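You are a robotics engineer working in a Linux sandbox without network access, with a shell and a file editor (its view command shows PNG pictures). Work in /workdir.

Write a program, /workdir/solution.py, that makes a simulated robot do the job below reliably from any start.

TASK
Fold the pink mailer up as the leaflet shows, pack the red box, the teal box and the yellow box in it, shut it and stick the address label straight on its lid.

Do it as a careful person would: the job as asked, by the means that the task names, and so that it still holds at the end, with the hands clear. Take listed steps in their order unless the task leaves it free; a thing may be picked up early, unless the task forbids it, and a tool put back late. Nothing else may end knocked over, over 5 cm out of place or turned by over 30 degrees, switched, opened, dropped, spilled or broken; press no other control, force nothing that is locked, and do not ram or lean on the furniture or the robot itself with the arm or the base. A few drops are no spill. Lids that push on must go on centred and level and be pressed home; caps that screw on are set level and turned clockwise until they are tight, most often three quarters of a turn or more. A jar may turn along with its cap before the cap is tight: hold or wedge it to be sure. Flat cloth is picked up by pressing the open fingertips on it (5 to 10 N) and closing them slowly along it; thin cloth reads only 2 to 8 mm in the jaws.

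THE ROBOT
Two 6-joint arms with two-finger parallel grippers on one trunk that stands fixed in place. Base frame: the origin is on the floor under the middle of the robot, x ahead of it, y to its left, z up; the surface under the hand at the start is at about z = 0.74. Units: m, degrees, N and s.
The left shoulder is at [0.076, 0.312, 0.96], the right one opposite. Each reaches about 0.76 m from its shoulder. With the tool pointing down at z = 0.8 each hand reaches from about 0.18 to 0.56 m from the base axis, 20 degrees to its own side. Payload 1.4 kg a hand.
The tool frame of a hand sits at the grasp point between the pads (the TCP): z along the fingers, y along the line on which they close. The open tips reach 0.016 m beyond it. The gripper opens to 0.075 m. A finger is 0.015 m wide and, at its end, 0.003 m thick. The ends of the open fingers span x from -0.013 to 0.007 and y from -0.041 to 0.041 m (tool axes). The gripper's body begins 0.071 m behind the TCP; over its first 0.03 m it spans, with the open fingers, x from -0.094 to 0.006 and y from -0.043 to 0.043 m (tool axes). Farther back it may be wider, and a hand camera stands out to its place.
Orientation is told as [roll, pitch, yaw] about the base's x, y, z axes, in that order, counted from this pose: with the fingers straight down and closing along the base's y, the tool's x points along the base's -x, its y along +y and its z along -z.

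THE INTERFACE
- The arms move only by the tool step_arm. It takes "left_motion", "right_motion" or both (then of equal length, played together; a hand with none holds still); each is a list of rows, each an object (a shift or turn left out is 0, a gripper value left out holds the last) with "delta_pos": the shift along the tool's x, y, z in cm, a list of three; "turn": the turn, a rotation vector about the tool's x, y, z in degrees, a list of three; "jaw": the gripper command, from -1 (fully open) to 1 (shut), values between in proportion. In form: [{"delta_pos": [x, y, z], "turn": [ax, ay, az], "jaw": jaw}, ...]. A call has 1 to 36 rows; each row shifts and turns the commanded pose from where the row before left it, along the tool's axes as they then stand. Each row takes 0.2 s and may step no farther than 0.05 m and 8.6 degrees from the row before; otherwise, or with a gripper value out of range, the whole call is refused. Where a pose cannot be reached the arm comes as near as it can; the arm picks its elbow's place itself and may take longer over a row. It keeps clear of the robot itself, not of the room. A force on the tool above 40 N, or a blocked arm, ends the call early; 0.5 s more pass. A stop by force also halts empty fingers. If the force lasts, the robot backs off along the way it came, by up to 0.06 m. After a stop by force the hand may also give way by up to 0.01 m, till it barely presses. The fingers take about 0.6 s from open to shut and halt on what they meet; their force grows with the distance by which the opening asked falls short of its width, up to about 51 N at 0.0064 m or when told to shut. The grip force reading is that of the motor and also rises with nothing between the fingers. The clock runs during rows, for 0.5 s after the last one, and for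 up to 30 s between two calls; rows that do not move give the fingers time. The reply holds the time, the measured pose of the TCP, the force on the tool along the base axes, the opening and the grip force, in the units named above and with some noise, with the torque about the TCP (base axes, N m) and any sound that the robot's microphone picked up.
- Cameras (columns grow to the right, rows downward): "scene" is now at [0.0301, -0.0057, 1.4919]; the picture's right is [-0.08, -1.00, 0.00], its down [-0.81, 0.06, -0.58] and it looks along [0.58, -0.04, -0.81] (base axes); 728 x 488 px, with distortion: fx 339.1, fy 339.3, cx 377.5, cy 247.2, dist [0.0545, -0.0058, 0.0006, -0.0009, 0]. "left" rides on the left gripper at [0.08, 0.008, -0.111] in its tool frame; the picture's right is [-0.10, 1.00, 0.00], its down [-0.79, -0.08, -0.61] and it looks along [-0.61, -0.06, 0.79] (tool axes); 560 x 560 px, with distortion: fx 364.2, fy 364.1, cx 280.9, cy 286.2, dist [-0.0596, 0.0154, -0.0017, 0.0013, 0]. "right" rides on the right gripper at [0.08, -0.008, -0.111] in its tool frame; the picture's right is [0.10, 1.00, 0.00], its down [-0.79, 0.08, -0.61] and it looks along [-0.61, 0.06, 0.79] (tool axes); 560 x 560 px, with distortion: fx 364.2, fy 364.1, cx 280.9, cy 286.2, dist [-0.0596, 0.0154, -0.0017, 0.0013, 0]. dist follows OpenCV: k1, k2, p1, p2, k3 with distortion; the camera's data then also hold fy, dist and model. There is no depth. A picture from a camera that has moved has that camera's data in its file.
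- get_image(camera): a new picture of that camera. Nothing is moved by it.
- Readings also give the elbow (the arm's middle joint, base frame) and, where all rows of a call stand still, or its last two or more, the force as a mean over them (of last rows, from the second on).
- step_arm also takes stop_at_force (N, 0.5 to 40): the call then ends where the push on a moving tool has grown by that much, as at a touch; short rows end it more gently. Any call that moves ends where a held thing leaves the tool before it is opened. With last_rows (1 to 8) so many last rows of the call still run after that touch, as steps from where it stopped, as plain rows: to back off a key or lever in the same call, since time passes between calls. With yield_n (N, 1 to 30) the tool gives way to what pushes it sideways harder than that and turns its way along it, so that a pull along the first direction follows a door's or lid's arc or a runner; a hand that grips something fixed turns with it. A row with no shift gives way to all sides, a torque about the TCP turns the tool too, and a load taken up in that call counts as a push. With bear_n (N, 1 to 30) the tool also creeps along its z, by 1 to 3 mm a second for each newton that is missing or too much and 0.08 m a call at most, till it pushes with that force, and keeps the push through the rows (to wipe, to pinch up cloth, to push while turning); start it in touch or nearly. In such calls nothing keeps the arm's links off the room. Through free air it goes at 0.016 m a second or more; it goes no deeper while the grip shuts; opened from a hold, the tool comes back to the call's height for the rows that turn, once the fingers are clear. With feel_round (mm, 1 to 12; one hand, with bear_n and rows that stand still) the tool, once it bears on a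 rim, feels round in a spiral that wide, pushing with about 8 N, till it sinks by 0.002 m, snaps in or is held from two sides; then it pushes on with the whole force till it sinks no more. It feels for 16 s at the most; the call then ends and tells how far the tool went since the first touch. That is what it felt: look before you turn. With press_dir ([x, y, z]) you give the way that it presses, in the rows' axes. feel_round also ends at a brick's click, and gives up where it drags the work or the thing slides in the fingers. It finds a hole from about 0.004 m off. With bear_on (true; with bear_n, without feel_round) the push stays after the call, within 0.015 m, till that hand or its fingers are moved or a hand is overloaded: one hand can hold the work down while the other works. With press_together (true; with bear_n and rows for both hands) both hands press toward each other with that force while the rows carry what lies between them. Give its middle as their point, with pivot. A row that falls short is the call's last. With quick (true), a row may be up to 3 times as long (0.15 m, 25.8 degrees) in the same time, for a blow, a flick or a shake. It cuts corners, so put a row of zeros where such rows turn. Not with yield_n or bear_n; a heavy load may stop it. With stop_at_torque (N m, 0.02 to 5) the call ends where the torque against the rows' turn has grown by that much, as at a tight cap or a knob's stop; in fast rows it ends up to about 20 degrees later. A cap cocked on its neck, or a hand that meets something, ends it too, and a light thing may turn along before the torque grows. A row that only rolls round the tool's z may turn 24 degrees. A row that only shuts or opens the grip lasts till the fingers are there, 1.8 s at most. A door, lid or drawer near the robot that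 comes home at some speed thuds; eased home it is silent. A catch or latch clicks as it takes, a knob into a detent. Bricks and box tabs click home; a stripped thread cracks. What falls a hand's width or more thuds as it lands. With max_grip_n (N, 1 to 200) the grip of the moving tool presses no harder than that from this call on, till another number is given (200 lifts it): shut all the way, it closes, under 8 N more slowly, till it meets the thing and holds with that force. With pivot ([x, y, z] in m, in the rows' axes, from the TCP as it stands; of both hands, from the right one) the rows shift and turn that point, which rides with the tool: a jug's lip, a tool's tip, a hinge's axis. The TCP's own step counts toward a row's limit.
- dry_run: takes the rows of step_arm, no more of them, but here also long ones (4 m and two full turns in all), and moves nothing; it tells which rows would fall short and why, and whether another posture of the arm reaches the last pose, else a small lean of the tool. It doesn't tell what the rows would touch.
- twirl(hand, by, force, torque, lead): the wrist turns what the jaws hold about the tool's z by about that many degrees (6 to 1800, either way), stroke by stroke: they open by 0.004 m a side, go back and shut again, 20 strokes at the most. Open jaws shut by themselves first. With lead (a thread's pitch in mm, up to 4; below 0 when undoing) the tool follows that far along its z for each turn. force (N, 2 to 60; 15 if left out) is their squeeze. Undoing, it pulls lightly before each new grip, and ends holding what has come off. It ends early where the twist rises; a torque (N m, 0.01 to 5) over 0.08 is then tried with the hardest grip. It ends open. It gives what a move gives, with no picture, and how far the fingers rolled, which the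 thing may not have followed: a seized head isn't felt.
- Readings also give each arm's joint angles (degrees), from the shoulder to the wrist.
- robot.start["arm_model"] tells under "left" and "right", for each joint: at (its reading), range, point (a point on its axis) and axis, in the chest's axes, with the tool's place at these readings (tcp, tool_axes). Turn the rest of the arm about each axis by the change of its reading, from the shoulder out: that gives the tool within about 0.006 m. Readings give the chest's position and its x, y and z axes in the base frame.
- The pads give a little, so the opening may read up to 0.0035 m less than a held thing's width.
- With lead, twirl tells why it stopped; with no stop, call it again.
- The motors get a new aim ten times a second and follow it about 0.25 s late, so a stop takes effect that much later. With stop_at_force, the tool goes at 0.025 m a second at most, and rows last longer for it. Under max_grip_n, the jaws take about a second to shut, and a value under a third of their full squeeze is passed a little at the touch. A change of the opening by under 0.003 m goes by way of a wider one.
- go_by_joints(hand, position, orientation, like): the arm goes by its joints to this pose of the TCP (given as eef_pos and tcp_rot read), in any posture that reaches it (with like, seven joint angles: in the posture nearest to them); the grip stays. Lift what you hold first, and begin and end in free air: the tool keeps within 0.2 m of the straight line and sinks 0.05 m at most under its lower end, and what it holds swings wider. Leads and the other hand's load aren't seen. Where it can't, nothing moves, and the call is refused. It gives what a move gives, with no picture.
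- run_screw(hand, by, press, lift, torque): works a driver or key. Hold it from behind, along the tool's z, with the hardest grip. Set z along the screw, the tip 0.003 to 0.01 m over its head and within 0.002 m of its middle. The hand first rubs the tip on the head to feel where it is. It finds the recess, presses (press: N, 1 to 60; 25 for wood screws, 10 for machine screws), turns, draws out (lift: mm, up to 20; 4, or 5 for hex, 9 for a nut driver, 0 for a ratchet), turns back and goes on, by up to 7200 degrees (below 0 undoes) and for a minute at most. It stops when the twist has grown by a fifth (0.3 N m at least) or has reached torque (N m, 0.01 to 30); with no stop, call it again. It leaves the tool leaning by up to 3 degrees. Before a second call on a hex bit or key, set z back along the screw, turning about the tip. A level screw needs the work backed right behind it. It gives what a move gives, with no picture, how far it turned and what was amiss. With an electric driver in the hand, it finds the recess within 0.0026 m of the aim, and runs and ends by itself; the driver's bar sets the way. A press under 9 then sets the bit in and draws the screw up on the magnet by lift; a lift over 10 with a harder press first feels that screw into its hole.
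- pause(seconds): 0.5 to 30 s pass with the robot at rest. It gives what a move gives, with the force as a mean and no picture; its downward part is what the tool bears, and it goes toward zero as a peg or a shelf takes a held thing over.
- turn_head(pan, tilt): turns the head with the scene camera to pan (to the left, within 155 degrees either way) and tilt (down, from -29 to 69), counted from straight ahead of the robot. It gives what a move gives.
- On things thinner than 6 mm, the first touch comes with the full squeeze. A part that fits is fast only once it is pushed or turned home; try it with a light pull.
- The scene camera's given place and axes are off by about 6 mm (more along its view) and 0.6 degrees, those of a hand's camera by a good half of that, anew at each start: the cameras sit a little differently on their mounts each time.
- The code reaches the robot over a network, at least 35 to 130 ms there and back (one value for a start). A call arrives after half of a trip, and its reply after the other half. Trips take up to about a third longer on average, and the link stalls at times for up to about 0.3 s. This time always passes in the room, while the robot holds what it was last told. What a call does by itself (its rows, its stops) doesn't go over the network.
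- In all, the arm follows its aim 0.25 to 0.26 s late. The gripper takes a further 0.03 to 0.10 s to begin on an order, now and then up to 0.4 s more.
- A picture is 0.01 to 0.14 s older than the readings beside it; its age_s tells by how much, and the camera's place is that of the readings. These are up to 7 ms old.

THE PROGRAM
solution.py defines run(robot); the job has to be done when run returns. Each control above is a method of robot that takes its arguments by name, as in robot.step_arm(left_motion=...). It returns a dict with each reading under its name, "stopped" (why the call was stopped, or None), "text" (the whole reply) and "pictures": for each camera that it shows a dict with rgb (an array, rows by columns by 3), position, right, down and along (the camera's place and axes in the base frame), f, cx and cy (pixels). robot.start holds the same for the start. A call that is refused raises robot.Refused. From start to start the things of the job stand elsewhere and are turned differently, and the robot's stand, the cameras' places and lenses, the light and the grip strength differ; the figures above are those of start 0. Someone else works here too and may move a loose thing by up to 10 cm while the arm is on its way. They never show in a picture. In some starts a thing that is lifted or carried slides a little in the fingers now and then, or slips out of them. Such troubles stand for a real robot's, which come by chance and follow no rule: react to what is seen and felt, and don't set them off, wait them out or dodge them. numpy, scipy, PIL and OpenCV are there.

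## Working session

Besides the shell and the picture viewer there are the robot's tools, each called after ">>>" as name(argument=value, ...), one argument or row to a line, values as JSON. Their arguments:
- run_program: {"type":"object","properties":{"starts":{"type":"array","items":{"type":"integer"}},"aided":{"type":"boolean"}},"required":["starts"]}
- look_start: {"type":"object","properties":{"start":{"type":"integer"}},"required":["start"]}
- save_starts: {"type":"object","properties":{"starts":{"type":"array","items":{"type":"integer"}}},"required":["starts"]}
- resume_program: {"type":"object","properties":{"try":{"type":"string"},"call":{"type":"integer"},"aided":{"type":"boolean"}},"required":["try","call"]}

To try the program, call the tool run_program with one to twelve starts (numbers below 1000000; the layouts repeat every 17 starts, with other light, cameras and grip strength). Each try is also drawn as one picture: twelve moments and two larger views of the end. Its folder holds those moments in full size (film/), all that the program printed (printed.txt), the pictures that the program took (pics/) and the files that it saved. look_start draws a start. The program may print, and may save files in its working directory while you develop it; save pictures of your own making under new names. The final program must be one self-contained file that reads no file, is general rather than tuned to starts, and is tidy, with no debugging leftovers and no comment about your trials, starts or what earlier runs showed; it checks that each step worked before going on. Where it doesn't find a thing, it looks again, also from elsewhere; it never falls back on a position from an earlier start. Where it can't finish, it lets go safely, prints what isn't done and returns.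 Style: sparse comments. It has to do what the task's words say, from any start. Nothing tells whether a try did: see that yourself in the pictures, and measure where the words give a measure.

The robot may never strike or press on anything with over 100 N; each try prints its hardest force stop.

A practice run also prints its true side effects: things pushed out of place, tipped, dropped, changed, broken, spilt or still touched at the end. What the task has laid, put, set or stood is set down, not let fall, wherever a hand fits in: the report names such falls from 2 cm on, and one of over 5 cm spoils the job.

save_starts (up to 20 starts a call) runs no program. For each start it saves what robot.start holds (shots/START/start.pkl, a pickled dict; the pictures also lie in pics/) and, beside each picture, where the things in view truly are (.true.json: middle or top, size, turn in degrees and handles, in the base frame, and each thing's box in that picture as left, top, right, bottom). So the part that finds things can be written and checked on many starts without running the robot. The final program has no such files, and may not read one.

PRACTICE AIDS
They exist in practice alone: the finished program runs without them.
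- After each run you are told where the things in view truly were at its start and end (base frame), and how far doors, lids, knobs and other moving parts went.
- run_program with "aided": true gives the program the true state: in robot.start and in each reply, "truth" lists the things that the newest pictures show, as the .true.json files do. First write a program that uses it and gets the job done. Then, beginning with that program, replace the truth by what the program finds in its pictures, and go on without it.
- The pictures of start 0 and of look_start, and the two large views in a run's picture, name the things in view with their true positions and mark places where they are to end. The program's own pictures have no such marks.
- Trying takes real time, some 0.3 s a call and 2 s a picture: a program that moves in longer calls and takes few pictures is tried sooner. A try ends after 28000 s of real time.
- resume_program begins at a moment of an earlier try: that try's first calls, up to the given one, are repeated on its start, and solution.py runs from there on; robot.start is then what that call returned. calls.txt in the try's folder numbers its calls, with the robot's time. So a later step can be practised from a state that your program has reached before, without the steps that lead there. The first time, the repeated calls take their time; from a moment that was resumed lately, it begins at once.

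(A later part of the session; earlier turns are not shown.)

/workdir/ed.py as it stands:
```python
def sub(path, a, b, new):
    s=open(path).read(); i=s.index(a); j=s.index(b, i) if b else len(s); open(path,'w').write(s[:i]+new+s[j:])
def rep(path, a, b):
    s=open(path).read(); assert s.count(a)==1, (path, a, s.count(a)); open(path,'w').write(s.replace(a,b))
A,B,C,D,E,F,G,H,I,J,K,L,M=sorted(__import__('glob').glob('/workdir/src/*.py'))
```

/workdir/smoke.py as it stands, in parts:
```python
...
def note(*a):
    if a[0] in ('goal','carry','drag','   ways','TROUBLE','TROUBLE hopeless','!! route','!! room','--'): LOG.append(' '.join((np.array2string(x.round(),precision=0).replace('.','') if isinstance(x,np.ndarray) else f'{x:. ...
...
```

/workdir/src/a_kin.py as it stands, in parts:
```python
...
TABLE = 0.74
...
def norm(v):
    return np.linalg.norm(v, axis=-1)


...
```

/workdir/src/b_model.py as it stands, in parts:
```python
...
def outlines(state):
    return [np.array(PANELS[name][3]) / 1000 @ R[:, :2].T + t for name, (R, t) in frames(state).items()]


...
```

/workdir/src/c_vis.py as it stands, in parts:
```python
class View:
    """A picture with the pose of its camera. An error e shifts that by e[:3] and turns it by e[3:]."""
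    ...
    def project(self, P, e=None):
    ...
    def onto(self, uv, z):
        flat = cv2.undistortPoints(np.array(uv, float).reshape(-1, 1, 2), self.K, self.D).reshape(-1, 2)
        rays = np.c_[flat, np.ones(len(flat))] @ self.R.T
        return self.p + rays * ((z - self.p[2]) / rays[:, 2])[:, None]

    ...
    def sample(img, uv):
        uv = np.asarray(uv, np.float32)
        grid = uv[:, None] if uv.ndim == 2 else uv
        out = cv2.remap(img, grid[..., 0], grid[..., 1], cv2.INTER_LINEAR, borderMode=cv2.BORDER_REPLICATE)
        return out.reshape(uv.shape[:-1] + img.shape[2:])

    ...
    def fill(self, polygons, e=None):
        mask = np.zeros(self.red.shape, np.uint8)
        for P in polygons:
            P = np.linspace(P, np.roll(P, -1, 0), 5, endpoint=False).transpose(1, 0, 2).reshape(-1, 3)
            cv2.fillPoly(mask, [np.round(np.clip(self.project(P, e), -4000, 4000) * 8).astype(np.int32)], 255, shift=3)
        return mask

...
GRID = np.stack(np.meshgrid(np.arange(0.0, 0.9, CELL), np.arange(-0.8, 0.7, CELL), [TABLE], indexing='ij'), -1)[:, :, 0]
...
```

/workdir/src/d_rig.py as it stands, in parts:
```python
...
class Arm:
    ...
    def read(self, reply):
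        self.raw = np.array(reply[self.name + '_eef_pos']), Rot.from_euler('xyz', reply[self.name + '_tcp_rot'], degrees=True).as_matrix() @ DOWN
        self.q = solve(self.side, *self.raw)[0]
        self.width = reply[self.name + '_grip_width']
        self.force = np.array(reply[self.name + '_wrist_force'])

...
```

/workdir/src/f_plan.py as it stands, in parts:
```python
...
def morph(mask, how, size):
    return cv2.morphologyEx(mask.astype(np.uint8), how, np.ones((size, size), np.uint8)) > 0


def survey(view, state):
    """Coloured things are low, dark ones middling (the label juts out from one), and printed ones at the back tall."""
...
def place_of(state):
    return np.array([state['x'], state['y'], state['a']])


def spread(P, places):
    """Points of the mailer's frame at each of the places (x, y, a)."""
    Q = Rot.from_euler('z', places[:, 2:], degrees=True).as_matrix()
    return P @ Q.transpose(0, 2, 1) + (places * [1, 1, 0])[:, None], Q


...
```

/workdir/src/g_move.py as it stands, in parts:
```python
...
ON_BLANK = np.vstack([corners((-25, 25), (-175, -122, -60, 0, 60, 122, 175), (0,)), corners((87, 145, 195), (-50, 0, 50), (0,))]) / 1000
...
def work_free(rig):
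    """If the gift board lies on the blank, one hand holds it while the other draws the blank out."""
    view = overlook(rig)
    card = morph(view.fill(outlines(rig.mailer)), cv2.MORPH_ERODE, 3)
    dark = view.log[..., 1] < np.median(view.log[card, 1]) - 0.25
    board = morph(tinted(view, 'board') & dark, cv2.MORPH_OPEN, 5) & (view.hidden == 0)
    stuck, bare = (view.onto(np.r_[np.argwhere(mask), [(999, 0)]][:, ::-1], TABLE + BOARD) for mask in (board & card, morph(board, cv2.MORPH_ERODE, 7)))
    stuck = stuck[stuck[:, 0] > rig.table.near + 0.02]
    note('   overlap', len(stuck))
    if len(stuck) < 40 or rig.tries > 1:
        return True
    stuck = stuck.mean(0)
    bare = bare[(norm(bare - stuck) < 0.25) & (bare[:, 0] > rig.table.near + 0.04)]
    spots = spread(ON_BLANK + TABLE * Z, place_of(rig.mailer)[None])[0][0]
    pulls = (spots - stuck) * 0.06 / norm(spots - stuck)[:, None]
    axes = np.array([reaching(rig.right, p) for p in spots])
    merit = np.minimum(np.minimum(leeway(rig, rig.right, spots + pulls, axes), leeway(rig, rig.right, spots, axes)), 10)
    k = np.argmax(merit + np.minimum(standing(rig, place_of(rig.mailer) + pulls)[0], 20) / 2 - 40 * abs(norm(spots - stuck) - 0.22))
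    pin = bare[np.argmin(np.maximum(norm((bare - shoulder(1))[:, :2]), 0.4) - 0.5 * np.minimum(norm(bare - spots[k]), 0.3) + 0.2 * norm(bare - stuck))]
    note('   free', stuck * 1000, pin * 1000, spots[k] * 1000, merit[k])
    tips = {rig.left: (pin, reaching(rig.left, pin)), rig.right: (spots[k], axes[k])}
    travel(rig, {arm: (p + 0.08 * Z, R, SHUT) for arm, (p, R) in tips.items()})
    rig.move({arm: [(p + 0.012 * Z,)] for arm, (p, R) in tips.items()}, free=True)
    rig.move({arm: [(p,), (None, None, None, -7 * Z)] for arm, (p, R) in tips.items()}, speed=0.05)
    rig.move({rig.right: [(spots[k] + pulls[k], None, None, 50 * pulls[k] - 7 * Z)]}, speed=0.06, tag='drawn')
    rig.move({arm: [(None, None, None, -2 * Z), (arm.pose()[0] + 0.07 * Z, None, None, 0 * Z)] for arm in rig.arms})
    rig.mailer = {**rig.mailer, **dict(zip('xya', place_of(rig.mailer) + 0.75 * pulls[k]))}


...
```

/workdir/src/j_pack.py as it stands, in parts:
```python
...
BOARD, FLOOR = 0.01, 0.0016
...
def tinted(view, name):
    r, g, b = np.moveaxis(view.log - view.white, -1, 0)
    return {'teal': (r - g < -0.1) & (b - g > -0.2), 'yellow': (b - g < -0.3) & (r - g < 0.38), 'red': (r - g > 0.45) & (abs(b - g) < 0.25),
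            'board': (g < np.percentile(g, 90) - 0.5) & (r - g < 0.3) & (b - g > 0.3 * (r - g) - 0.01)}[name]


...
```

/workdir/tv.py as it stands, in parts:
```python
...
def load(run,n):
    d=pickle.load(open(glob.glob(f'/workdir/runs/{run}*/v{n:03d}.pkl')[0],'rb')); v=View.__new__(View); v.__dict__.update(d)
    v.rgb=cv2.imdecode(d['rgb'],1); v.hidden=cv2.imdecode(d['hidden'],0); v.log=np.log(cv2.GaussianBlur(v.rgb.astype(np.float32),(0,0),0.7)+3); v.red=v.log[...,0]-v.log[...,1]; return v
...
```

```bash
cd /workdir && cat src/h_fold.py src/i_side.py
```

```text
def arc(radius, deg):
    return np.array([radius * np.cos(np.radians(deg)), 0, radius * np.sin(np.radians(deg))])


def ways(rig, creases, points, arms=None, alone=0):
    return [Way(Frame(rig, arm, *crease, flip), points, alone) for crease in creases for arm in arms or rig.arms for flip in (1, -1)]


def holds(rig, spots, hands):
    options = [Way(Frame(rig, arm), [(x - 22, y, 95, hand, SHUT), (x, y, 0)], 1) for arm in rig.arms for x, y in spots for hand in hands]
    return [way for way in options if keeps_off(way, 1, rig.mailer, NAMES[1:5])] or options


def bearing_on(x, y, z, force):
    """Points that let a fingertip land before it begins to press."""
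    return [(x, y, z, None, None, (0, 0, -f)) for f in (0, 1.5, 3, force)]


def press(hold, force):
    above, (x, y, _) = hold.points
    hold.frame.reach(above)
    check(hold.frame)
    hold.frame.go((x, y, 60), (x, y, 12), free=True)
    hold.frame.go(*bearing_on(x, y, 0, force), speed=0.05, tag='press')


def swing(m, hand, radius, until, most, force=0.5):
    """Turns a panel about its crease with a fingertip that keeps to its arc and pushes as hard as it must. Gives the angle reached."""
    deg = bearing(m.tip()[::2])
    for _ in range(14):
        if deg > until or force > most or norm(m.tip()[::2]) > 64 > 120 - deg:
            break
        goal = min(deg + 20, until + 6)
        force += (goal - deg) / 50
        push = arc(force, goal + 90) - arc(goal < 60, goal)
        m.go((*arc(np.interp(goal, [5, 30, 60], [57, 52, radius]), goal), hand, None, tuple(push)), speed=0.08, tag='swing')
        deg = bearing(m.tip()[::2])
        force += np.clip((goal - deg) / 8, -1, 2)
    return deg


EDGES = {'front': (61.5, [(-56, v, 180) for v in (-45, 45)]), 'flap': (56.2, [(227.3, v, 0) for v in (-35, 35)])}


def pinch_job(rig, name):
    length, creases = EDGES[name]
    return [ways(rig, creases, [(length - 35, 0, 0, (90, 0, 0)), (length + 3, 0, 0), (length - 42, 0, 20, (90, -40, 0))])]


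def pinch(m, length, lean):
    """One fingertip bears on the card by the crease, the other grips the free edge and is rolled up with it.
    Gives the opening, less the panel's length, before and after the roll."""
    arm, x = m.arm, length - 32.5
    m.go((x, 0, 20, (90, lean, 0)), (x, 0, 9), speed=0.05, free=True)
    m.go(*bearing_on(x, 0, -1, 27 - m.rig.tries), speed=0.04)
    for force in (16, 20, 25):
        m.go((x, 0, -1, None, length / 1000 - 0.014), wait=3, max_grip_n=force, tag='squeeze')
        slack = arm.width * 1000 - length
        if slack < 8:
            break
    inner = TIP + Y * m.flip * arm.width / 2
    m.go((m.tip()[0] - arm.width * 500, 0, 0, (90, -42, 0), None, (0, 0, -25)), spin=25, max_grip_n=12, point=inner, tag='rolled')
    return slack, arm.width * 1000 - length


def raise_edge(rig, name, later):
    arrange(rig, later, pinch_job(rig, name))
    m, length = arrange(rig, pinch_job(rig, name), later)[0].frame, EDGES[name][0]
    arm, lean, shapes = m.arm, 0.7, [{name: 18}, {name: 0}]
    above = (length - 32, 0, 45, (90, 0, 0), OPEN)
    m.reach(above)
    check(m)
    rig.expect(*shapes, {name: 40})
    for _ in range(6):
        slack = grip = -20
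        with suppress(Stop):
            slack, grip = pinch(m, length, lean)
        x, _, z = m.local(arm.aim()[0] + arm.aim()[1] @ (TIP - arm.point))
        m.go((x, 0, z, None, arm.width, FREE), (x + 10, 0, z + 12, None, OPEN))
        m.go((x + 12, 0, 55), above, max_grip_n=200, free=True)
        fit = sight(m, shapes)
        note('   pinch', lean, slack, grip, angles())
        if not fit or grip > -7 or fit.state[name] > 11:
            break
        lean = np.clip(lean + (-1.2 if slack < -2 else 0.7), -2, 3.5)
    m.go((length - 20, 0, 80))
    overlook(rig)
    return rig.mailer[name] > 9


def front_job(rig):
    sweeps = [[(76, 0, 70, (90, lean, 0), SHUT), (76, 0, 5), (56, 0, 5), *[arc(49, a) for a in (45, 80, 115, 150)], (-62, 0, 25)] for lean in (28, 18)]
    if rig.mailer['back'] < 20:
        spots, leans = [(32, v) for v in (-55, 55)], ((25, 0), (15, 20), (15, -20), (0, 30), (0, -30))
    else:
        spots, leans = [(20, v) for v in (-70, 70)], ((-4, 0), (-4, 16), (-4, -16), (-4, 30), (-4, -30))
    return [[way for sweep in sweeps for way in ways(rig, [(-56, v, 180) for v in (-55, 55)], sweep, alone=1)],
            holds(rig, spots, [(h, *lean) for h in (90, -90) for lean in leans])]


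def front_wall(rig, until):
    """Swings the front wall up to an angle, from which it springs back about half way."""
    if rig.mailer['front'] < 9 and not raise_edge(rig, 'front', front_job(rig)):
        return
    work, hold = arrange(rig, front_job(rig), *([ears_job(rig, 1)] if rig.mailer['back'] > 20 else []))
    m, (above, start, under, *_), rest = work.frame, work.points, (until - 7) * 0.55
    m.reach(above)
    press(hold, 13)
    check(m)
    m.go(start, speed=0.08, free=True)
    rig.expect({'front': rest, 'Lfront ear': -3, 'Rfront ear': -3}, {'front': rig.mailer['front']})
    m.go(under if rig.mailer['front'] < 35 else arc(54, 25), speed=0.08)
    deg = swing(m, None, 49 if until < 100 else 46, until, 12)
    m.go((*arc(49, deg - 15), None, None, FREE), *[arc(52, a) for a in range(int(deg) - 40, 60, -30)], (50, 0, 90), tag='back')
    x, y, _ = hold.points[1]
    hold.frame.go((x, y, 0, None, None, FREE), (x - 10, y, 100), free=True)
    overlook(rig)
    if rig.mailer['front'] > rest - 14 and deg > until - 8:
        rig.mailer['front'] = np.clip(rig.mailer['front'], rest - 3, rest + 3)
        return True


SCOOP = [(224, 0, 10, (90, 25, 0), 0.036), (193, 0, 11), (185, 0, 50), (166, 0, 97, (90, 25, 0, 22))]
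LIFT = [(deg, (90, lean, 0, 22)) for deg, lean in ((30, 25), (48, 22), (66, 15), (85, 5), (104, -4))]
BEHIND = [(190, 0, 175, (90, 25, 0, 22), SHUT), (212, 0, 125), (205, 0, 60, (90, 30, 0)), (180, 0, 14, (90, 33, 0)), (135, 0, 12), (60, 0, 32), arc(48, 68)]
OVER = [(*arc(48, 85), (90, 30, 0)), (*arc(48, 118), (90, 22, 0)), arc(48, 135)]


def back_job(rig):
    return [ways(rig, [(56, v, 0) for v in (-55, -25, 25, 55)], [arc(48, 166).tolist() + [OVER[1][3]], *SCOOP, *[(*arc(208, deg), hand) for deg, hand in LIFT], *BEHIND, *OVER], alone=1),
            holds(rig, [(-12, v) for v in (-55, 55)], [(h, x, y) for h in (70, 90, 110, -70, -90, -110) for x, y in ((-26, 0), (-24, 20), (-24, -20))])]


def pull_up(m):
    """Scoops up the flap, and pulls the lid and the back wall upright by it."""
    m.go(SCOOP[0], speed=0.08, free=True)
    m.go(*SCOOP[1:], speed=0.08, tag='scoop')
    clamp(m, (176, 0, 91))
    for deg, hand in LIFT:
        m.go((*arc(norm(m.tip()[::2]), deg), hand, None, tuple(arc(2, deg))), speed=0.1)
    radius = norm(m.tip()[::2])
    m.go((*arc(radius, 85), (90, 8, 0, 22), None, FREE), (*arc(radius, 68), (90, 20, 0, 22)))
    m.go((*arc(radius, 68), None, 0.03), arc(radius + 50, 62), tag='off')
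    if not look(m.rig, [{'back': 38, 'lid': 2, 'flap': 4}, {'back': 2, 'lid': 0, 'flap': 15}, {'back': 5, 'lid': 50, 'flap': 0}]) or m.rig.mailer['back'] < 20:
        raise Trouble('the back wall did not stay up')


def back_wall(rig):
    """Lifts the back wall, then pushes it over from behind."""
    flat = rig.mailer['back'] < 20
    if flat and rig.mailer['flap'] < 9 and not raise_edge(rig, 'flap', back_job(rig)):
        return
    work, hold = arrange(rig, back_job(rig))
    m = work.frame
    m.reach((SCOOP[0][0], 0, 60, *SCOOP[0][3:]) if flat else (240, 0, 170, *BEHIND[0][3:]))
    press(hold, 13)
    check(m)
    ears = {side + 'back ear': -5 for side in 'LR'}
    rig.expect({'back': 80, 'lid': -5, 'flap': 2, **ears}, {'back': 45, 'lid': 0, 'flap': 3}, {'back': 0, 'lid': 0, 'flap': 15})
    if flat:
        pull_up(m)
    wider = max(0, arc(227, rig.mailer['back'])[0] - 174)
    m.go(*[(x + wider, *rest) for x, *rest in BEHIND[:4]], free=True, tag='behind')
    m.go(*BEHIND[4:], speed=0.08, tag='up')
    swing(m, OVER[0][3], 49, 95, 9, 2.2)
    deg = swing(m, OVER[1][3], 49, 130, 14, 3.5)
    x, y, _ = hold.points[1]
    if deg > 122:
        m.go((*arc(48, deg + 5), None, None, (-4, 0, -6)), tag='bear')
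        hold.frame.go((x, y, 3, None, None, FREE), (x - 36, y, 75), (x - 140, y, 110), tag='gone')
        for force in (8, 11, 14, 17, 20, 22):
            m.go((*arc(48, 160 if force == 8 else 166), None, None, (-1, 0, -force)), speed=0.08, tag='over')
            if m.tip()[2] < 5:
                break
        m.go((*arc(48, 160), None, None, (0, 0, -2)), (*arc(48, 140), None, None, FREE))
    m.go((*arc(50, 115), None, None, FREE), (*arc(52, 85), (90, 30, 0)), arc(60, 50), (90, 0, 50), (120, 0, 140), tag='back')
    if deg <= 122:
        raise Trouble('the back wall could not be pushed over')
    overlook(rig)
    return rig.mailer['back'] > 72 - 3 * rig.tries


def pushing(points, force):
    """Adds a push along the way to each of the points."""
    way = np.gradient([p[:3] for p in points], axis=0)
    return [(*p, None, None)[:5] + (tuple(force * d / norm(d)),) for p, d in zip(points, way)]


def swung(point, Q, about):
    x, y, z, hand, *rest = point
    return (*(Q @ ([x, y, z] - about) + about), Q @ axes_of(hand), *rest)


def rolled(point, roll, tilt=0):
    """A point when the mailer is rolled onto the far edge of its base; one on the front wall, when that also leans out."""
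    return swung(swung(point, turn(Y, -tilt), -56 * X), turn(X, roll), -91 * Y)


def inner_finger(y, z, lean, opening, roll=0, tilt=0):
    """A step in rolling a side wall: the working hand's point, and how the holding hand then holds the mailer."""
    hand = 0, -18, lean
    return rolled((*([-20, y, z] + tool(*hand) @ Y * opening * 500), hand, opening), roll), (roll, tilt)


RAISED = 20, 14
UPRIGHT = (27, 89, 32, (0, -40, 10))
BACK_EAR = [(108, 148, 70, (0, 0, 44)), (95, 122, 14), (67, 125, 18, (0, -12, 44)), (46, 122, 22, (0, -22, 44)), (31, 109, 22, (15, -28, 42)),
            (25, 88, 18, (30, -30, 40)), (29, 69, 12, (45, -30, 40)), (39, 57, 7, (60, -30, 30)), (49, 55, 7, (65, -30, 28))]
FRONT_EAR = [(-116, 112, 85, (0, 0, 20)), (-114, 112, 34), (-78, 122, 34), (-52, 122, 34, (0, -10, 20)), (-29, 110, 32),
             (-20, 93, 32, (0, -15, 20)), (-21, 74, 32), (-34, 58, 32, (5, -10, 10)), (-46, 55, 32, (0, -5, 10))]
ABOVE = inner_finger(70, 125, 22, 0)[0]
FROM_BELOW = [inner_finger(y, z, 40, 0, *RAISED) for y, z in ((245, 20), (240, -28), (205, -28), (202, 3), (190, 32))]
BY_OUTER = [inner_finger(y, z, 40, 0, *RAISED) for y, z in ((200, 20), (190, -28), (138, -28), (138, 0), (127, 33), (108, 48), (94, 50), (125, 50), (170, 45))]
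ROLL_IN = [inner_finger(*step) for step in (
    (157, 68, 42, 0, *RAISED), (125, 80, 44, 0.03, 13, 14), (90, 84, 42, 0.05, 6, 10), (56, 82, 40, 0.048),
    (50, 64, 25, 0.046), (54, 47, 14, 0.039), (63, 32, 6, 0.029), (72, 18, 0, 0.022))]
AGAIN = [inner_finger(y, z, 40, 0.048) for y, z in ((170, 100), (150, 70), (115, 70), (85, 76))]
LOCKED = (90, 90, 90)


def side_job(rig, side, points, held=(0, 0)):
    frames = [Frame(rig, arm, flip=side) for arm in rig.arms]
    hands = [(heading, 0, lean) for heading in (90, -90) for lean in (-28, -18, -5, 8)]
    return [[Way(m, points) for m in frames],
            [way for m in frames for way in grasps(m, hands, PLACES_ON_FRONT, lambda point: [rolled(point, *held)])]]


def ears_job(rig, side):
    return side_job(rig, side, BACK_EAR + FRONT_EAR)


def wall_job(rig, side):
    return side_job(rig, side, [point for point, _ in FROM_BELOW + ROLL_IN] + [UPRIGHT], RAISED)


def straighten(m):
    """Pulls the back wall upright by its ear."""
    state = m.rig.mailer
    low = spot(state, SIDES[m.flip] + 'back ear', 88, 118 * m.flip) * [1, m.flip, 1]
    hand = (0, 50 - state['back'], 10)
    m.reach((*low - tool(*hand) @ Z * 65, hand, 0.04))
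    check(m)
    m.go(low, speed=0.08, free=True)
    clamp(m, low)
    m.go((*UPRIGHT, None, (0, 0, -1)), (*UPRIGHT[:3], (0, -50, 10), None, (-0.5, 0, -2)), speed=0.04, spin=15, tag='upright')
    m.go((*UPRIGHT[:3], None, 0.04, FREE), UPRIGHT[:3], UPRIGHT, UPRIGHT[:3] - tool(*UPRIGHT[3]) @ Z * 70, tag='off')
    m.rig.mailer['back'] = 87


def sweep(m, points, hold):
    m.go(points[1], speed=0.08, free=True)
    *along, last = pushing(points[2:], 1)
    m.go(*along, speed=0.08)
    push = 2 * np.array(last[5])
    m.rig.move({m.arm: m.path([(*last[:5], tuple(push))]), hold.arm: hold.frame.path([(*hold.points[1], None, tuple(-push))])}, speed=0.06, wait=1, tag='ear')
    m.rig.move({m.arm: m.path([(*points[-2], None, FREE)]), hold.arm: hold.frame.path([(*hold.points[1], None, FREE)])}, speed=0.08)


def ears(rig, side):
    back, front = names = [SIDES[side] + end + ' ear' for end in ('back', 'front')]
    work, hold = arrange(rig, ears_job(rig, side), wall_job(rig, side))
    m = work.frame
    take(hold)
    rig.expect(*[{**dict(zip(names, shape)), 'back': rig.mailer['back'] - 8} for shape in product((86, -15), repeat=2)])
    if rig.mailer[back] < 72:
        m.reach((*BACK_EAR[0], SHUT))
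        check(m)
        sweep(m, BACK_EAR, hold)
        m.go(*[(x, y, 9, hand) for x, y, _, hand in BACK_EAR[-3:3:-1]], (28, 122, 12), (15, 150, 85), speed=0.08, tag='back')
        rig.mailer[back] = 86
    if rig.mailer[front] < 72:
        m.reach((*FRONT_EAR[0], SHUT))
        check(m)
        sweep(m, FRONT_EAR, hold)
        m.go(*FRONT_EAR[-3:-5:-1], (-28, 118, 34), (-28, 125, 100), speed=0.08, tag='back')
    let_go(hold)
    overlook(rig)
    return min(rig.mailer[back], rig.mailer[front]) >= 72 - 5 * rig.tries


def squeeze(m):
    """Squeezes the double wall and drags its inner side down, so that the tabs go into their slots."""
    for opening in (0.013, 0.008, SHUT):
        m.go((-20, 88, 14, None, opening, FREE), wait=2, tag='sq')
    m.go((-20, 88, 14), wait=1, max_grip_n=14)
    for force in (6, 14):
        if m.rig.clicks < 2:
            m.go((-20, 88, 6, None, None, (0, 0, -force)), speed=0.04, tag='sq')
    m.go((-20, 86, m.tip()[2], None, 0.018, FREE), wait=2, max_grip_n=200)


def roll_wall(rig, side, names):
    work, hold = arrange(rig, wall_job(rig, side))
    m, held = work.frame, hold.points[1]
    outer, top, inner = map(rig.mailer.get, names)
    steps = AGAIN + ROLL_IN[3:] if outer > 30 else (BY_OUTER if top + inner > 50 else FROM_BELOW) + ROLL_IN
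    points = [point for point, _ in steps]
    take(hold)
    if rig.mailer['back'] < 85 or side < 0:
        straighten(m)
    m.reach(ABOVE)
    check(m)
    rig.clicks = 0
    rig.expect(*[dict(zip(names, shape), back=84) for shape in (LOCKED, (52, 42, 42), (5, 0, 0), (5, 85, 15))])
    m.go((*points[0][:2], 170, *points[0][3:]), free=True)
    hold.frame.go(rolled(held, *steps[0][1]), speed=0.05, spin=20, tag='rolled')
    m.go(*points[:2], free=True)
    for point, (_, pose) in zip(pushing(points[2:], 0.5), steps[2:]):
        rig.move({m.arm: m.path([point]), hold.arm: hold.frame.path([rolled(held, *pose)])}, speed=0.08, tag='side')
    squeeze(m)
    m.go(*points[-2:-5:-1], (*points[-4][:2], 125), speed=0.08, tag='off')
    let_go(hold)
    overlook(rig)


def seat(rig, side):
    """Presses on the top of a double wall till both its tabs have clicked."""
    options = [Way(Frame(rig, arm, flip=side), [(0, 87, 85, (heading, -8, 0), SHUT), (0, 87, 63)]) for arm in rig.arms for heading in (-60, 0, 60)]
    way, = arrange(rig, [options])
    m = way.frame
    m.reach(way.points[0])
    check(m)
    for u, force in ((0, 10), (0, 20), (-28, 16), (22, 16)):
        if rig.clicks < 2:
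            m.go((u, 87, 68), speed=0.05, free=True)
            m.go((u, 87, 63, None, None, (0, 0, -force)), speed=0.04, wait=1, tag='top')
            m.go((u, 87, 68, None, None, FREE))
    m.go((-10, 87, 100))


def side_wall(rig, side):
    names = [SIDES[side] + part for part in ('outer', 'top', 'inner')]
    roll_wall(rig, side, names)
    if rig.mailer[names[0]] > 75 and rig.clicks < 2:
        rig.mailer.update(zip(names, LOCKED))
        rig.expect(dict(zip(names, LOCKED)), dict(zip(names, (52, 42, 42))))
        seat(rig, side)
        overlook(rig)
    note('   clicks', rig.clicks)
    if rig.mailer[names[0]] > 75 and (rig.clicks >= 2 or rig.tries):
        rig.fix({**dict.fromkeys(names + [SIDES[side] + end + ' ear' for end in ('back', 'front')], 90), 'front': 87})
        return True
```

```bash
cd /workdir && cat > tmp/e4.py <<'E'
from ed import *
sub(G,"    stuck, bare = (view.onto(","    spots = spread(ON_BLANK + TABLE * Z, place_of(rig.mailer)[None])[0][0]\n    pulls","""    P = GRID[GRID[..., 0] > rig.table.near + 0.03] + BOARD * Z
    stuck, bare = (P[view.sample(np.uint8(mask), view.project(P)[None])[0] > 0] for mask in (board & card, morph(board, cv2.MORPH_ERODE, 7)))
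    note('   overlap', len(stuck))
    if len(stuck) < 20 or rig.tries > 1:
        return True
    stuck = stuck.mean(0) - BOARD * Z
    bare = bare[norm(bare - stuck) < 0.25]
""")
rep(G,"""    P = GRID[GRID[..., 0] > rig.table.near + 0.03] + BOARD * Z
    stuck, bare = (P[view.sample(np.uint8(mask), view.project(P)[None])[0] > 0] for mask in (board & card, morph(board, cv2.MORPH_ERODE, 7)))
""","""    P = GRID[GRID[:, 0, 0] > rig.table.near + 0.03] + BOARD * Z
    stuck, bare = (P[view.sample(np.uint8(mask), view.project(P)) > 0] for mask in (board & card, morph(board, cv2.MORPH_ERODE, 7)))
""")
E
python tmp/e4.py; cat > tmp/t5.py <<'E'
exec(open('/workdir/tv.py').read())
import re
for d in sorted(glob.glob('runs/09[12]_start*')):
    L=open(d+'/log.txt').read(); n=int(re.search(r'== calibrate the right arm: call \d+ t [\d.]+ view (\d+)',L)[1])
    dd=pickle.load(open(f'{d}/v{n:03d}.pkl','rb')); v=View.__new__(View); v.__dict__.update(dd); v.rgb=cv2.imdecode(dd['rgb'],1); v.hidden=cv2.imdecode(dd['hidden'],0); v.log=np.log(cv2.GaussianBlur(v.rgb.astype(np.float32),(0,0),0.7)+3); v.red=v.log[...,0]-v.log[...,1]
    view=v; near=survey(v,v.state).near
    card = morph(view.fill(outlines(v.state)), cv2.MORPH_ERODE, 3)
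    dark = view.log[..., 1] < np.median(view.log[card, 1]) - 0.25
    board = morph(tinted(view, 'board') & dark, cv2.MORPH_OPEN, 5) & (view.hidden == 0)
    P = GRID[GRID[:, 0, 0] > near + 0.03] + BOARD * Z
    stuck, bare = (P[view.sample(np.uint8(mask), view.project(P)) > 0] for mask in (board & card, morph(board, cv2.MORPH_ERODE, 7)))
    print(d[9:],len(stuck),len(bare),end='; ')
E
python tmp/t5.py; ./mk; cat smoke.py; timeout 500 python smoke.py 10 0 2>&1 | tail -20
```

```text
start0 0 1544; start1 0 1933; start10 70 1761; start13 0 1722; start15 0 1583; start2 0 1560; start3 0 1554; start4 9 1554; start5 0 1411; start6 0 1787; start7 0 1564; start8 0 1713; start0 0 1555; start1 0 1961; start10 74 1743; start12 0 1683; start16 0 1949; start2 0 1550; start3 0 1548; start4 9 1548; start6 0 1787; start7 0 1565; undefined STATE in restore
unused ['ConvexHull', 'Counter', 'LABEL', 'on_lid', 'pack', 'sys']
twice {'Rig'}
11:57:08
exec(open('/workdir/plan.py').read())
import types
V=len(sys.argv)>2 and sys.argv[1]=='v'
LOG=[]
def note(*a):
    if a[0] in ('goal','carry','drag','   ways','TROUBLE','TROUBLE hopeless','!! route','!! room','--'): LOG.append(' '.join((np.array2string(x.round(),precision=0).replace('.','') if isinstance(x,np.ndarray) else f'{x:.0f}' if isinstance(x,float) else str(x)) for x in (a if a[0] not in('carry','drag') else (a[0],a[-1]))).replace('  ',' ').strip())
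mtruth=angles=goods=lambda:''; TRUTH={}; GIVE_UP,EACH=3,2
def mark(*a): pass
Fake.turn_head=lambda s,**k:s.reply()
ROWS=[0,0]
_sa=Fake.step_arm
def sa(s,**k):
    n=max(len(k.get('left_motion',[])),len(k.get('right_motion',[]))); assert 0<n<=36; json.dumps({a:b for a,b in k.items()}); ROWS[0]+=1; ROWS[1]+=n; return _sa(s,**k)
Fake.step_arm=sa
_mv=Rig.move
def mv(self,paths,speed=0.15,spin=30,tag=None,**k):
    for arm,path in paths.items():
        arm.point=k.get('point',TIP); m=min(arm.room(p+R@(TIP-arm.point),R) for p,R,*_ in arm.steps(path,speed,spin))
        if m<1: note('!! room',arm.name,round(m),tag)
    return _mv(self,paths,speed,spin,**k)
Rig.move=mv; Rig.view=lambda s,arm=None:'view'
def look(rig,shapes=(),share=0): rig.mailer={k:np.float64(v) for k,v in {**rig.mailer,**(shapes[0] if shapes else {})}.items()}; return 'view'
def peek(m,shapes=({},)): return types.SimpleNamespace(state={**m.rig.mailer,**shapes[0]},e=np.zeros(6))
def clamp(m,p): m.go((*p[:3],None,SHUT),wait=3)
_drag=drag
def drag(rig,path,spots): _drag(rig,path,spots)
for s in map(int,sys.argv[1+V:]):
    rig=layout(s); survey=lambda v,st:rig.table; t=time.time(); LOG.clear(); ROWS[:]=0,0
    for a in rig.arms: a.lag=a.lag*0
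    rig.done|={x[0] for x in STEPS[:3]}|{x[0] for x in STEPS if 'pack' in x[0]}
    f=LAY[s][2]; lab=dict(x=f[0],y=f[1],a=f[2]+90)
    see_label=lambda v,near,reach,*a: lab if np.hypot(*(near[:2]-f[:2]))<0.02 or reach>0.1 else dict(zip('xya',near))
    rig.clicks=2
    left=work(rig)
    out=' | '.join(LOG).replace('-- ','\n  ').replace('the ','').replace('goal ','')
    print(s,left[:1],'calls',ROWS[0],'sim',round(ROWS[0]*0.6+ROWS[1]*0.2),'cpu',round(time.time()-t),'carry',out.count('carry'),'drag',out.count('drag'),out if V else [l for l in LOG if l.startswith(('TR','!!')) and not (l.startswith('!! route') and float(l.split()[-1])<15)],flush=True)
10 ['draw the mailer clear'] calls 1 sim 1 cpu 0 carry 0 drag 0 ['TROUBLE Traceback (most recent call last):\n File "/workdir/src/m_run.py", line 28, in attempt\n  return act(rig, *args)\n File "/workdir/src/g_move.py", line 133, in work_free\n  card = morph(view.fill(outlines(rig.mailer)), cv2.MORPH_ERODE, 3)\n         ^^^^^^^^^\nAttributeError: \'str\' object has no attribute \'fill\'. Did you mean: \'zfill\'?', 'TROUBLE Traceback (most recent call last):\n File "/workdir/src/m_run.py", line 28, in attempt\n  return act(rig, *args)\n File "/workdir/src/g_move.py", line 133, in work_free\n  card = morph(view.fill(outlines(rig.mailer)), cv2.MORPH_ERODE, 3)\n         ^^^^^^^^^\nAttributeError: \'str\' object has no attribute \'fill\'. Did you mean: \'zfill\'?', 'TROUBLE Traceback (most recent call last):\n File "/workdir/src/m_run.py", line 28, in attempt\n  return act(rig, *args)\n File "/workdir/src/g_move.py", line 133, in work_free\n  card = morph(view.fill(outlines(rig.mailer)), cv2.MORPH_ERODE, 3)\n         ^^^^^^^^^\nAttributeError: \'str\' object has no attribute \'fill\'. Did you mean: \'zfill\'?', 'TROUBLE hopeless given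 up']
0 ['draw the mailer clear'] calls 1 sim 1 cpu 0 carry 0 drag 0 ['TROUBLE Traceback (most recent call last):\n File "/workdir/src/m_run.py", line 28, in attempt\n  return act(rig, *args)\n File "/workdir/src/g_move.py", line 133, in work_free\n  card = morph(view.fill(outlines(rig.mailer)), cv2.MORPH_ERODE, 3)\n         ^^^^^^^^^\nAttributeError: \'str\' object has no attribute \'fill\'. Did you mean: \'zfill\'?', 'TROUBLE Traceback (most recent call last):\n File "/workdir/src/m_run.py", line 28, in attempt\n  return act(rig, *args)\n File "/workdir/src/g_move.py", line 133, in work_free\n  card = morph(view.fill(outlines(rig.mailer)), cv2.MORPH_ERODE, 3)\n         ^^^^^^^^^\nAttributeError: \'str\' object has no attribute \'fill\'. Did you mean: \'zfill\'?', 'TROUBLE Traceback (most recent call last):\n File "/workdir/src/m_run.py", line 28, in attempt\n  return act(rig, *args)\n File "/workdir/src/g_move.py", line 133, in work_free\n  card = morph(view.fill(outlines(rig.mailer)), cv2.MORPH_ERODE, 3)\n         ^^^^^^^^^\nAttributeError: \'str\' object has no attribute \'fill\'. Did you mean: \'zfill\'?', 'TROUBLE hopeless given up']
```

```bash
cd /workdir && cat src/k_shut.py src/l_label.py src/e_cal.py; cat sm.py
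```

```text
def at_lid(v, r, n, opening, slope=93):
    """A hand that straddles the open lid from the side, its front finger n mm before the lid."""
    Q = turn(Y, 90 - slope)
    return (*[58, 0, 62] + Q @ [opening * 500 - n, v, r], Q @ tool(-90, 0, 55), opening)


WING = [(165, 75, -20, 0.03), (120, 60, -15, 0.03), (118, 60, 15, 0.05), (106, 60, 36, 0.06), (88, 60, 44, 0.052), (68, 60, 40, 0.043), (55, 60, 30, 0.033)]


def wing_job(rig, side):
    slope = min(93, rig.mailer['back'] + rig.mailer['lid'])
    return side_job(rig, side, [at_lid(*p, slope) for p in WING[:2]] + [at_lid(*p) for p in WING[2:]])


def wing(rig, side):
    """Pushes a wing over and squeezes it flat on the lid, from where it springs back to a right angle."""
    work, hold = arrange(rig, wing_job(rig, side), wing_job(rig, -side))
    m, name = work.frame, SIDES[side] + 'wing'
    take(hold)
    m.reach(work.points[0])
    check(m)
    rig.expect({name: 85, 'lid': 92 - rig.mailer['back']}, {name: 45}, {name: 0})
    m.go(work.points[1], speed=0.08, free=True)
    for p in pushing(work.points[2:], 0.7):
        m.go(p, speed=0.06, tag='wing')
    m.go((*at_lid(55, 60, 0, SHUT), FREE), speed=0.06, wait=3, tag='flat')
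    m.go(at_lid(55, 60, 30, 0.06), at_lid(120, 65, 35, 0.07), at_lid(175, 80, 35, 0.07), speed=0.06, tag='off')
    let_go(hold)
    overlook(rig)
    return rig.mailer[name] > 72


def on_lid(open_by, r, flap=0, d=0):
    """A point r mm along the lid and d mm on along its flap."""
    x, _, z = arc(r, open_by) + arc(d, open_by - flap)
    return 55 - x, 0, 63 + z


def fork(tilt, back=0, push=FREE):
    """One fingertip behind the back wall, the other above the lid, which is then about 12 degrees less open than the tilt."""
    x, _, z = arc(37.5, tilt)
    return 58 + back - x, 0, 45 + z, (-90, tilt, 0), OPEN, push


def cam(x, z, ahead=0, nod=40):
    """Both open fingers, the edges on their heel's side upright."""
    return x, 0, z, (0, 0, 0, nod), 0.07, (ahead, 0, 0)


LOWER = [(115, 0, 205, (-90, 50, 0), SHUT)] + [(*on_lid(deg, r), (-90, lean, 0)) for deg, r, lean in (
    (97, 150, 50), (85, 150, 50), (71, 150, 48), (57, 140, 42), (45, 115, 35), (33, 95, 28), (20, 85, 20), (6, 85, 15))]
CREASE = [cam(-125, 125), cam(-100, 100), cam(-98, 62), cam(-94, 43, 0.7), cam(-79, 30, 2), cam(-104, 27)]
EDGE = [(cam(x, z, ahead), tilt) for x, z, ahead, tilt in ((-125, 58, 0, 25), (-110, 58, 0.7, 26), (-96, 58, 2, 34), (-72, 63, 2.8, 46), (-50, 72, 3, 51))]
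CLOSED = {'back': 90.5, 'lid': 90.5, 'flap': 88, 'Lwing': 90, 'Rwing': 90}


def shut_job(rig):
    return [ways(rig, [(0, 0, 0)], CREASE + [p for p, _ in EDGE])[::2], ways(rig, [(0, 0, 0)], LOWER + [fork(60, 20), fork(30)], alone=len(LOWER))]


def shut(rig):
    if not covered(rig):
        with suppress(Trouble):
            arrange(rig, label_job(rig), shut_job(rig))
    work, hold = arrange(rig, shut_job(rig), label_job(rig))
    m, back = work.frame, hold.frame
    back.reach(LOWER[0])
    check(back)
    back.go(LOWER[1], speed=0.08, free=True)
    back.go(*LOWER[2:], speed=0.08, tag='lower')
    back.go(LOWER[-3], (20, 0, 160, (-90, 45, 0)), free=True, tag='off')
    rig.mailer.update(lid=133 - rig.mailer['back'])
    rig.loose.update(['lid', 'flap'])
    m.reach(CREASE[0])
    sight(m)
    back.go(fork(60, 20), free=True)
    sight(back)
    back.go(fork(56, 2), fork(40), fork(25, 0, (0, 0, -1)), speed=0.06, tag='fork')
    for p in CREASE[1:]:
        m.go(p, speed=0.08, tag='crease')
    m.go(cam(-125, 35), EDGE[0][0], free=True, tag='away')
    for p, tilt in EDGE[1:]:
        rig.move({m.arm: m.path([p]), back.arm: back.path([fork(tilt, 0, (-p[5][0], 0, -0.5))])}, speed=0.06, tag='edge')
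        note('      back', back.tip(), back.local(back.arm.aim()[0]))
    rig.view(m.arm)
    for tilt, force in ((40, 2), (30, 3), (30, 5), (30, 7), (30, 9)):
        back.go(fork(tilt, 0, (-1.5, 0, -force)), speed=0.06, tag='down')
        p, R = back.arm.pose()
        height = max(back.local(p + R @ Y * s * OPEN / 2)[2] for s in (1, -1))
        note('      front', m.tip(), height)
        if height < 91:
            break
    rig.view(m.arm)
    rig.move({m.arm: m.path([cam(-95, 78)]), back.arm: back.path([fork(28, 2, (0, 0, -2))])}, speed=0.06, tag='out')
    back.go(fork(14, 3, (0, 0, -6)), speed=0.06, tag='home')
    back.go(fork(20, 5), (40, 0, 130), speed=0.06, tag='off')
    rig.fix({**CLOSED, 'lid': 48, 'flap': 58})
    m.go(CREASE[0], free=True)
    fit = peek(m, [{'lid': CLOSED['lid'], 'flap': CLOSED['flap']}, {'lid': 70, 'flap': 70}, {'lid': 48, 'flap': 58}])
    closed = fit and fit.state['lid'] > 84
    if closed:
        rig.fix(CLOSED)
    else:
        rig.expect({'lid': 48, 'flap': 58}, {'lid': CLOSED['lid'], 'flap': CLOSED['flap']})
    overlook(rig)
    return closed


FEEDER, SPOT = 75, -22
LABEL = np.array([0.04, 0.025, 0])
BORDERS = [(np.linspace(a, b, 14) * LABEL, n) for a, b, n in (
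    ((1, -0.8, 0), (1, 0.8, 0), X), ((-0.9, 1, 0), (0.9, 1, 0), Y), ((-0.9, -1, 0), (0.9, -1, 0), -Y), ((-1, -0.8, 0), (-1, 0.8, 0), -X))]


def see_label(view, near, reach, swing, height, slope=0):
    """The place of the label, within `reach` and `swing` of a place, or None."""
    light = cv2.morphologyEx(view.log[..., 1], cv2.MORPH_CLOSE, np.ones((3, 3), np.uint8))

    def pixels(P, places):
        return view.project(spread(P @ turn(Y, slope).T + (TABLE + height / 1000) * Z, places)[0])

    def contrast(places, d):
        uv = pixels(np.vstack([P + s * d * n for s in (-1, 1) for P, n in BORDERS]), places)
        (inner, outer), seen = view.sample(light, uv).reshape(-1, 2, 4, 14).swapaxes(0, 1), view.open_at(uv).reshape(-1, 2, 4, 14).all(1)
        return (np.minimum(inner - outer, 1) * seen).sum(-1) / np.maximum(seen.sum(-1), 5)
    offs = np.arange(-reach, reach + 0.001, 0.005)
    places = near + corners(offs, offs, (0,))
    places = places[view.sample(light, pixels(corners((-0.02, 0.02), (-0.015, 0.015), (0,)), places)).max(1) > view.white[1] - 0.6]
    if not len(places):
        return None
    scores = {a: contrast(places + a * Z, 0.005)[:, :3].min(1) for a in range(-swing, swing + 1, 8)}
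    a = max(scores, key=lambda a: scores[a].max())
    place = places[scores[a].argmax()] + a * Z
    for d in (0.004, 0.0025, 0.0015, 0.001):
        tries = place + corners(*np.outer([d, d, 1300 * d], np.linspace(-1, 1, 9)))
        score = contrast(tries, d).sum(1)
        place = np.average(tries, 0, np.exp(30 * (score - score.max())))
    note('   label', place * [1000, 1000, 1], contrast(place[None], 0.003)[0] * 10)
    return dict(zip('xya', place)) if contrast(place[None], 0.003)[0, :3].min() > 0.2 else None


def by_end(x, z, slope, opening, back=0):
    """Fingers above and below the label, pointing along it and downward by `slope`."""
    dx, _, dz = arc(back, slope)
    return x - dx, 0, z + dz, (-90, slope - 90, 0), opening


def take_label(rig):
    """Grips the end that juts out from the feeder, and peels the label off."""
    arm = rig.right
    label = find(rig, arm, lambda view: see_label(view, np.array([0.42, -0.38, 0]), 0.27, 64, FEEDER), 'label')
    Frame(rig, arm, thing=label).reach((-35, 0, FEEDER + 50, (0, 0, 0, 18), OPEN))
    label = see_label(rig.view(arm), place_of(label), 0.03, 16, FEEDER)
    if not label:
        raise Trouble('the label is not where it was seen')
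    m = Frame(rig, arm, thing=label)
    grips = [Way(m, [by_end(-26, FEEDER + 2, slope, 0.036, 45), by_end(-26, FEEDER + 2, slope, 0.036), by_end(-26, FEEDER + 70, slope, SHUT)])
             for slope in range(20, 61, 5)]
    before, at, up = max(grips, key=lambda way: min(way.margin(place_of(label)[None], 2)[0], 7)).points
    note('   slope', 90 + at[3][1])
    m.reach(before)
    m.go(at, speed=0.05, free=True)
    m.go((*at[:4], SHUT), wait=3)
    m.go(up, speed=0.04, free=True, tag='peeled')
    arm.load = 0.07


HOVER = by_end(-23, LID + 32, 12, SHUT)


def dab(u, heading, lean=15):
    hand = heading, lean, 0
    return [(u, 0, LID + 7, hand, SHUT, FREE), (u, 0, LID - 1, None, None, (0, 0, -5)), (u, 0, LID - 1), (u, 0, LID + 7, None, None, FREE)]


def label_job(rig):
    return [ways(rig, [(0, SPOT, 0)], [HOVER, by_end(-25, LID + 5, 18, SHUT), by_end(-80, LID + 9, 18, SHUT)], [rig.right]),
            [way for heading in (-90, -125) for way in ways(
                rig, [(0, SPOT, 0)], [dab(-40, heading)[0], (80, 0, LID + 55, (heading, 30, 0), SHUT), dab(0, heading, 30)[0]], [rig.left], 1)]]


def line_up(rig, m):
    """Holds the label over its place, and gives the frame in which the hand must go down to lay it there."""
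    goal = np.array([*m.pose()[0][:2], rig.mailer['a']])
    lay = Frame(rig, m.arm, flip=m.flip, thing=dict(zip('xya', goal)))
    for _ in range(3):
        lay.go(HOVER, speed=0.05, free=True)
        held = see_label(rig.view(), goal, 0.025, 16, lay.tip()[2] - 8, 17)
        note(goods())
        if not held:
            m.arm.load = 0
            raise Trouble('the label is not in the hand')
        off = place_of(held) - goal
        note('   off', off * [1000, 1000, 1])
        lay.thing = dict(zip('xya', place_of(lay.thing) - off))
        if norm(off * [1000, 1000, 2]) < 4.5:
            break
    return lay


def stick_label(rig):
    """One hand lays the label on the lid, the other pins it and then presses it down from its middle outwards."""
    work, press = arrange(rig, label_job(rig), least=-2 if rig.right.load else 4)
    m, p, beside = work.frame, press.frame, press.points[1]
    heading = beside[3][0]
    if not m.arm.load:
        take_label(rig)
        look(rig)
    m.reach(by_end(-23, LID + 55, 12, SHUT))
    verify(rig)
    lay = line_up(rig, m)
    p.reach(beside)
    sight(p)
    lay.go(HOVER, by_end(-23, LID + 18, 14, SHUT), by_end(-24, LID + 6, 18, SHUT), speed=0.04, tag='lay')
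    note(goods())
    p.go((20, 0, LID + 25), dab(20, heading, 30)[0], free=True)
    for u in (20, 10):
        p.go(*dab(u, heading, 30), speed=0.05)
    p.go(*dab(0, heading, 30)[:3], speed=0.05, tag='dab')
    lay.go(by_end(-24, LID + 10, 18, 0.01), by_end(-24, LID + 10, 18, 0.01), by_end(-70, LID + 10, 18, 0.01), speed=0.03, tag='out')
    m.arm.load = 0
    lay.go(by_end(-130, LID + 50, 25, 0.01))
    p.go(dab(0, heading, 30)[3], dab(0, heading)[0], speed=0.05, free=True)
    note(TRUTH.get('address label'), goods())
    for u in (*range(2, 40, 5), *range(-2, -40, -5)):
        p.go(*dab(u, heading)[:3], speed=0.05, tag='dab')
        p.go(dab(u, heading)[3], speed=0.05)
    p.go(beside, free=True)
    note(TRUTH.get('address label'), goods())
    rig.view(p.arm)
    stuck = see_label(overlook(rig), np.array([*m.pose()[0][:2], rig.mailer['a']]), 0.025, 16, LID)
    if stuck: note('   stuck', m.local(np.array([stuck['x'], stuck['y'], TABLE])), stuck['a'] - rig.mailer['a'], goods())
    if not stuck or abs(stuck['a'] - rig.mailer['a']) > 6:
        raise Hopeless('the label does not lie straight on the lid')
    return True


FLAT = {'x': 0.02, 'y': 0.02, 'a': 5}


def find_blank(rig):
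    view = rig.view()
    fit = Fit(view, locate(view, rig.mailer, range(0, 360, 6), 0.3), FLAT, (0.006, 0.5), (10, 6, 4, 4))
    if fit.share < 0.7 or fit.count < 100:
        raise Trouble('the flat mailer was not found')
    view.p, view.R = view.moved(fit.e)
    rig.mailer, rig.scene_error, rig.table = fit.state, rig.scene_error + fit.e, survey(view, fit.state)
    rig.whites['scene'] = table_colour(view)


def lookouts(rig, arm, view):
    """Varied poses from which the hand's camera sees much of the blank's outline."""
    chance = np.random.RandomState(0)
    edge = rim(rig.mailer)[0][silhouette(rig.view(), rig.mailer)[0]]
    inward = bearing(edge.mean(0) - shoulder(arm.side))
    out = []
    for heading, back, aside in ((0, 10, 0), (45, 0, 25), (85, 15, 0), (70, 40, -10), (40, 25, 36), (0, 40, 10), (-70, 35, 10), (-85, 5, 0), (-45, 10, -30), (0, 0, -20)):
        R = turn(Z, inward) @ tool(heading * arm.side, -back, aside * arm.side)
        best = (40, None)
        for tip in chance.uniform([0.28, -0.2, 0.82], [0.52, 0.2, 0.86], (150, 3)) + [0, rig.mailer['y'], 0]:
            body = np.vstack(hand_parts(0)) @ R.T + tip - R @ TIP
            if body[:, 0].max() > 0.6 or body[:, 0].min() < 0.2 or arm.room(tip, R) < 10 or tip[1] * arm.side < -0.2:
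                continue
            view.p, view.R = tip + R @ (view.mount[0] - TIP), R @ view.mount[1]
            near = edge[((edge - view.p) @ view.R[:, 2] > 0.05) & (norm(edge - view.p) < 0.4)]
            near = near[view.open_at(view.project(near))] if len(near) else near
            if len(near) > 40:
                score = len(near) * np.linalg.svd(near - near.mean(0))[1][1] ** 0.5 * chance.uniform(1, 1.3)
                best = max(best, (score, tip), key=lambda b: b[0])
        if best[1] is not None:
            out.append((best[1], R))
    return out


def fit_arm(arm, seen):
    def misses(x):
        out = [x]
        for q, mount, pivot, p, R, weight in seen:
            mp, mR = arm.camera(q, mount, x * ARM_ERROR)
            r = weight @ np.r_[mp + mR @ pivot - p - R @ pivot, turn_of(mR @ R.T)]
            out.append(r / (1 + r @ r / 25) ** 0.4)
        return np.concatenate(out)
    return least_squares(misses, arm.error / ARM_ERROR, max_nfev=12).x * ARM_ERROR


def calibrate(rig, arm):
    """Finds the arm's errors by looking at the flat blank from several sides."""
    seen, slips, whites = [], [], []
    for tip, R in lookouts(rig, arm, rig.view(arm)):
        try:
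            rig.move({arm: [(tip, R, SHUT)]}, speed=0.18, spin=35)
        except Stop:
            continue
        slips.append((arm.lead, arm.q - arm.want))
        view = rig.view(arm)
        reaches = (24, 16, 10, 6, 4) if len(seen) > 2 else (64, 48, 36, 24, 16, 10, 6, 4)
        fit = Fit(view, rig.mailer, {}, (0.012, 4) if len(seen) < 3 else (0.006, 1.5), reaches)
        if fit.share > 0.7 and fit.count > 50:
            noise = np.linalg.inv(fit.info + np.diag([1e3] * 3 + [0.01] * 3)) + np.diag([0.0008] * 3 + [0.15] * 3) ** 2
            seen.append((arm.q, view.mount, view.pivot @ view.R, *view.moved(fit.e), np.linalg.inv(np.linalg.cholesky(noise))))
            arm.error = fit_arm(arm, seen)
            whites.append(table_colour(view))
    if len(seen) < 5:
        raise Trouble(f'the {arm.name} arm could not be calibrated')
    rig.whites[arm.name] = np.median(whites, 0)
    lead, miss = np.array(slips).transpose(1, 0, 2)
    spread = lead - lead.mean(0)
    arm.lag = arm.lag - (spread * miss).sum(0) / ((spread ** 2).sum(0) + 2)
    note('cal', arm.name, len(seen))
    park(rig, arm)
import sys,glob,re
for d in sorted(glob.glob(f'/workdir/runs/{sys.argv[1]}*'),key=lambda d:int(d.split('start')[1])):
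    out=[];step='';n=0
    try: L=open(d+'/log.txt').read().split('\n')
    except OSError: continue
    for i,l in enumerate(L,1):
        if l.startswith('--'):
            w=l.split()[1:]; again=w[-1].isdigit(); step=' '.join(x for x in w if x!='the')
            if again: out.append(f'{i}:AGAIN {step}')
        elif l.startswith('TROUBLE'): out.append(f'{i}:[{step}] {l[8:110]}')
        elif l.startswith('!!') and not (l.startswith('!! route') and float(l.split()[-1])<15): out.append(f'{i}:{l[3:40]}')
        elif '** moved' in l: out.append(f'{i}:{l.strip()[3:60]}')
        elif '>>' in l and 'click' not in l and 'stopped in row' not in l: out.append(f'{i}:{l.strip()[4:90]}')
    last=[l for l in L if l.startswith('==')]
    print(d.split('_')[1], f"carry{sum(l.startswith('carry') for l in L)} drag{sum(l.startswith('drag ') for l in L)} lines{len(L)}", last[-1][2:150] if last else '', '\n    '+' ; '.join(out))
```

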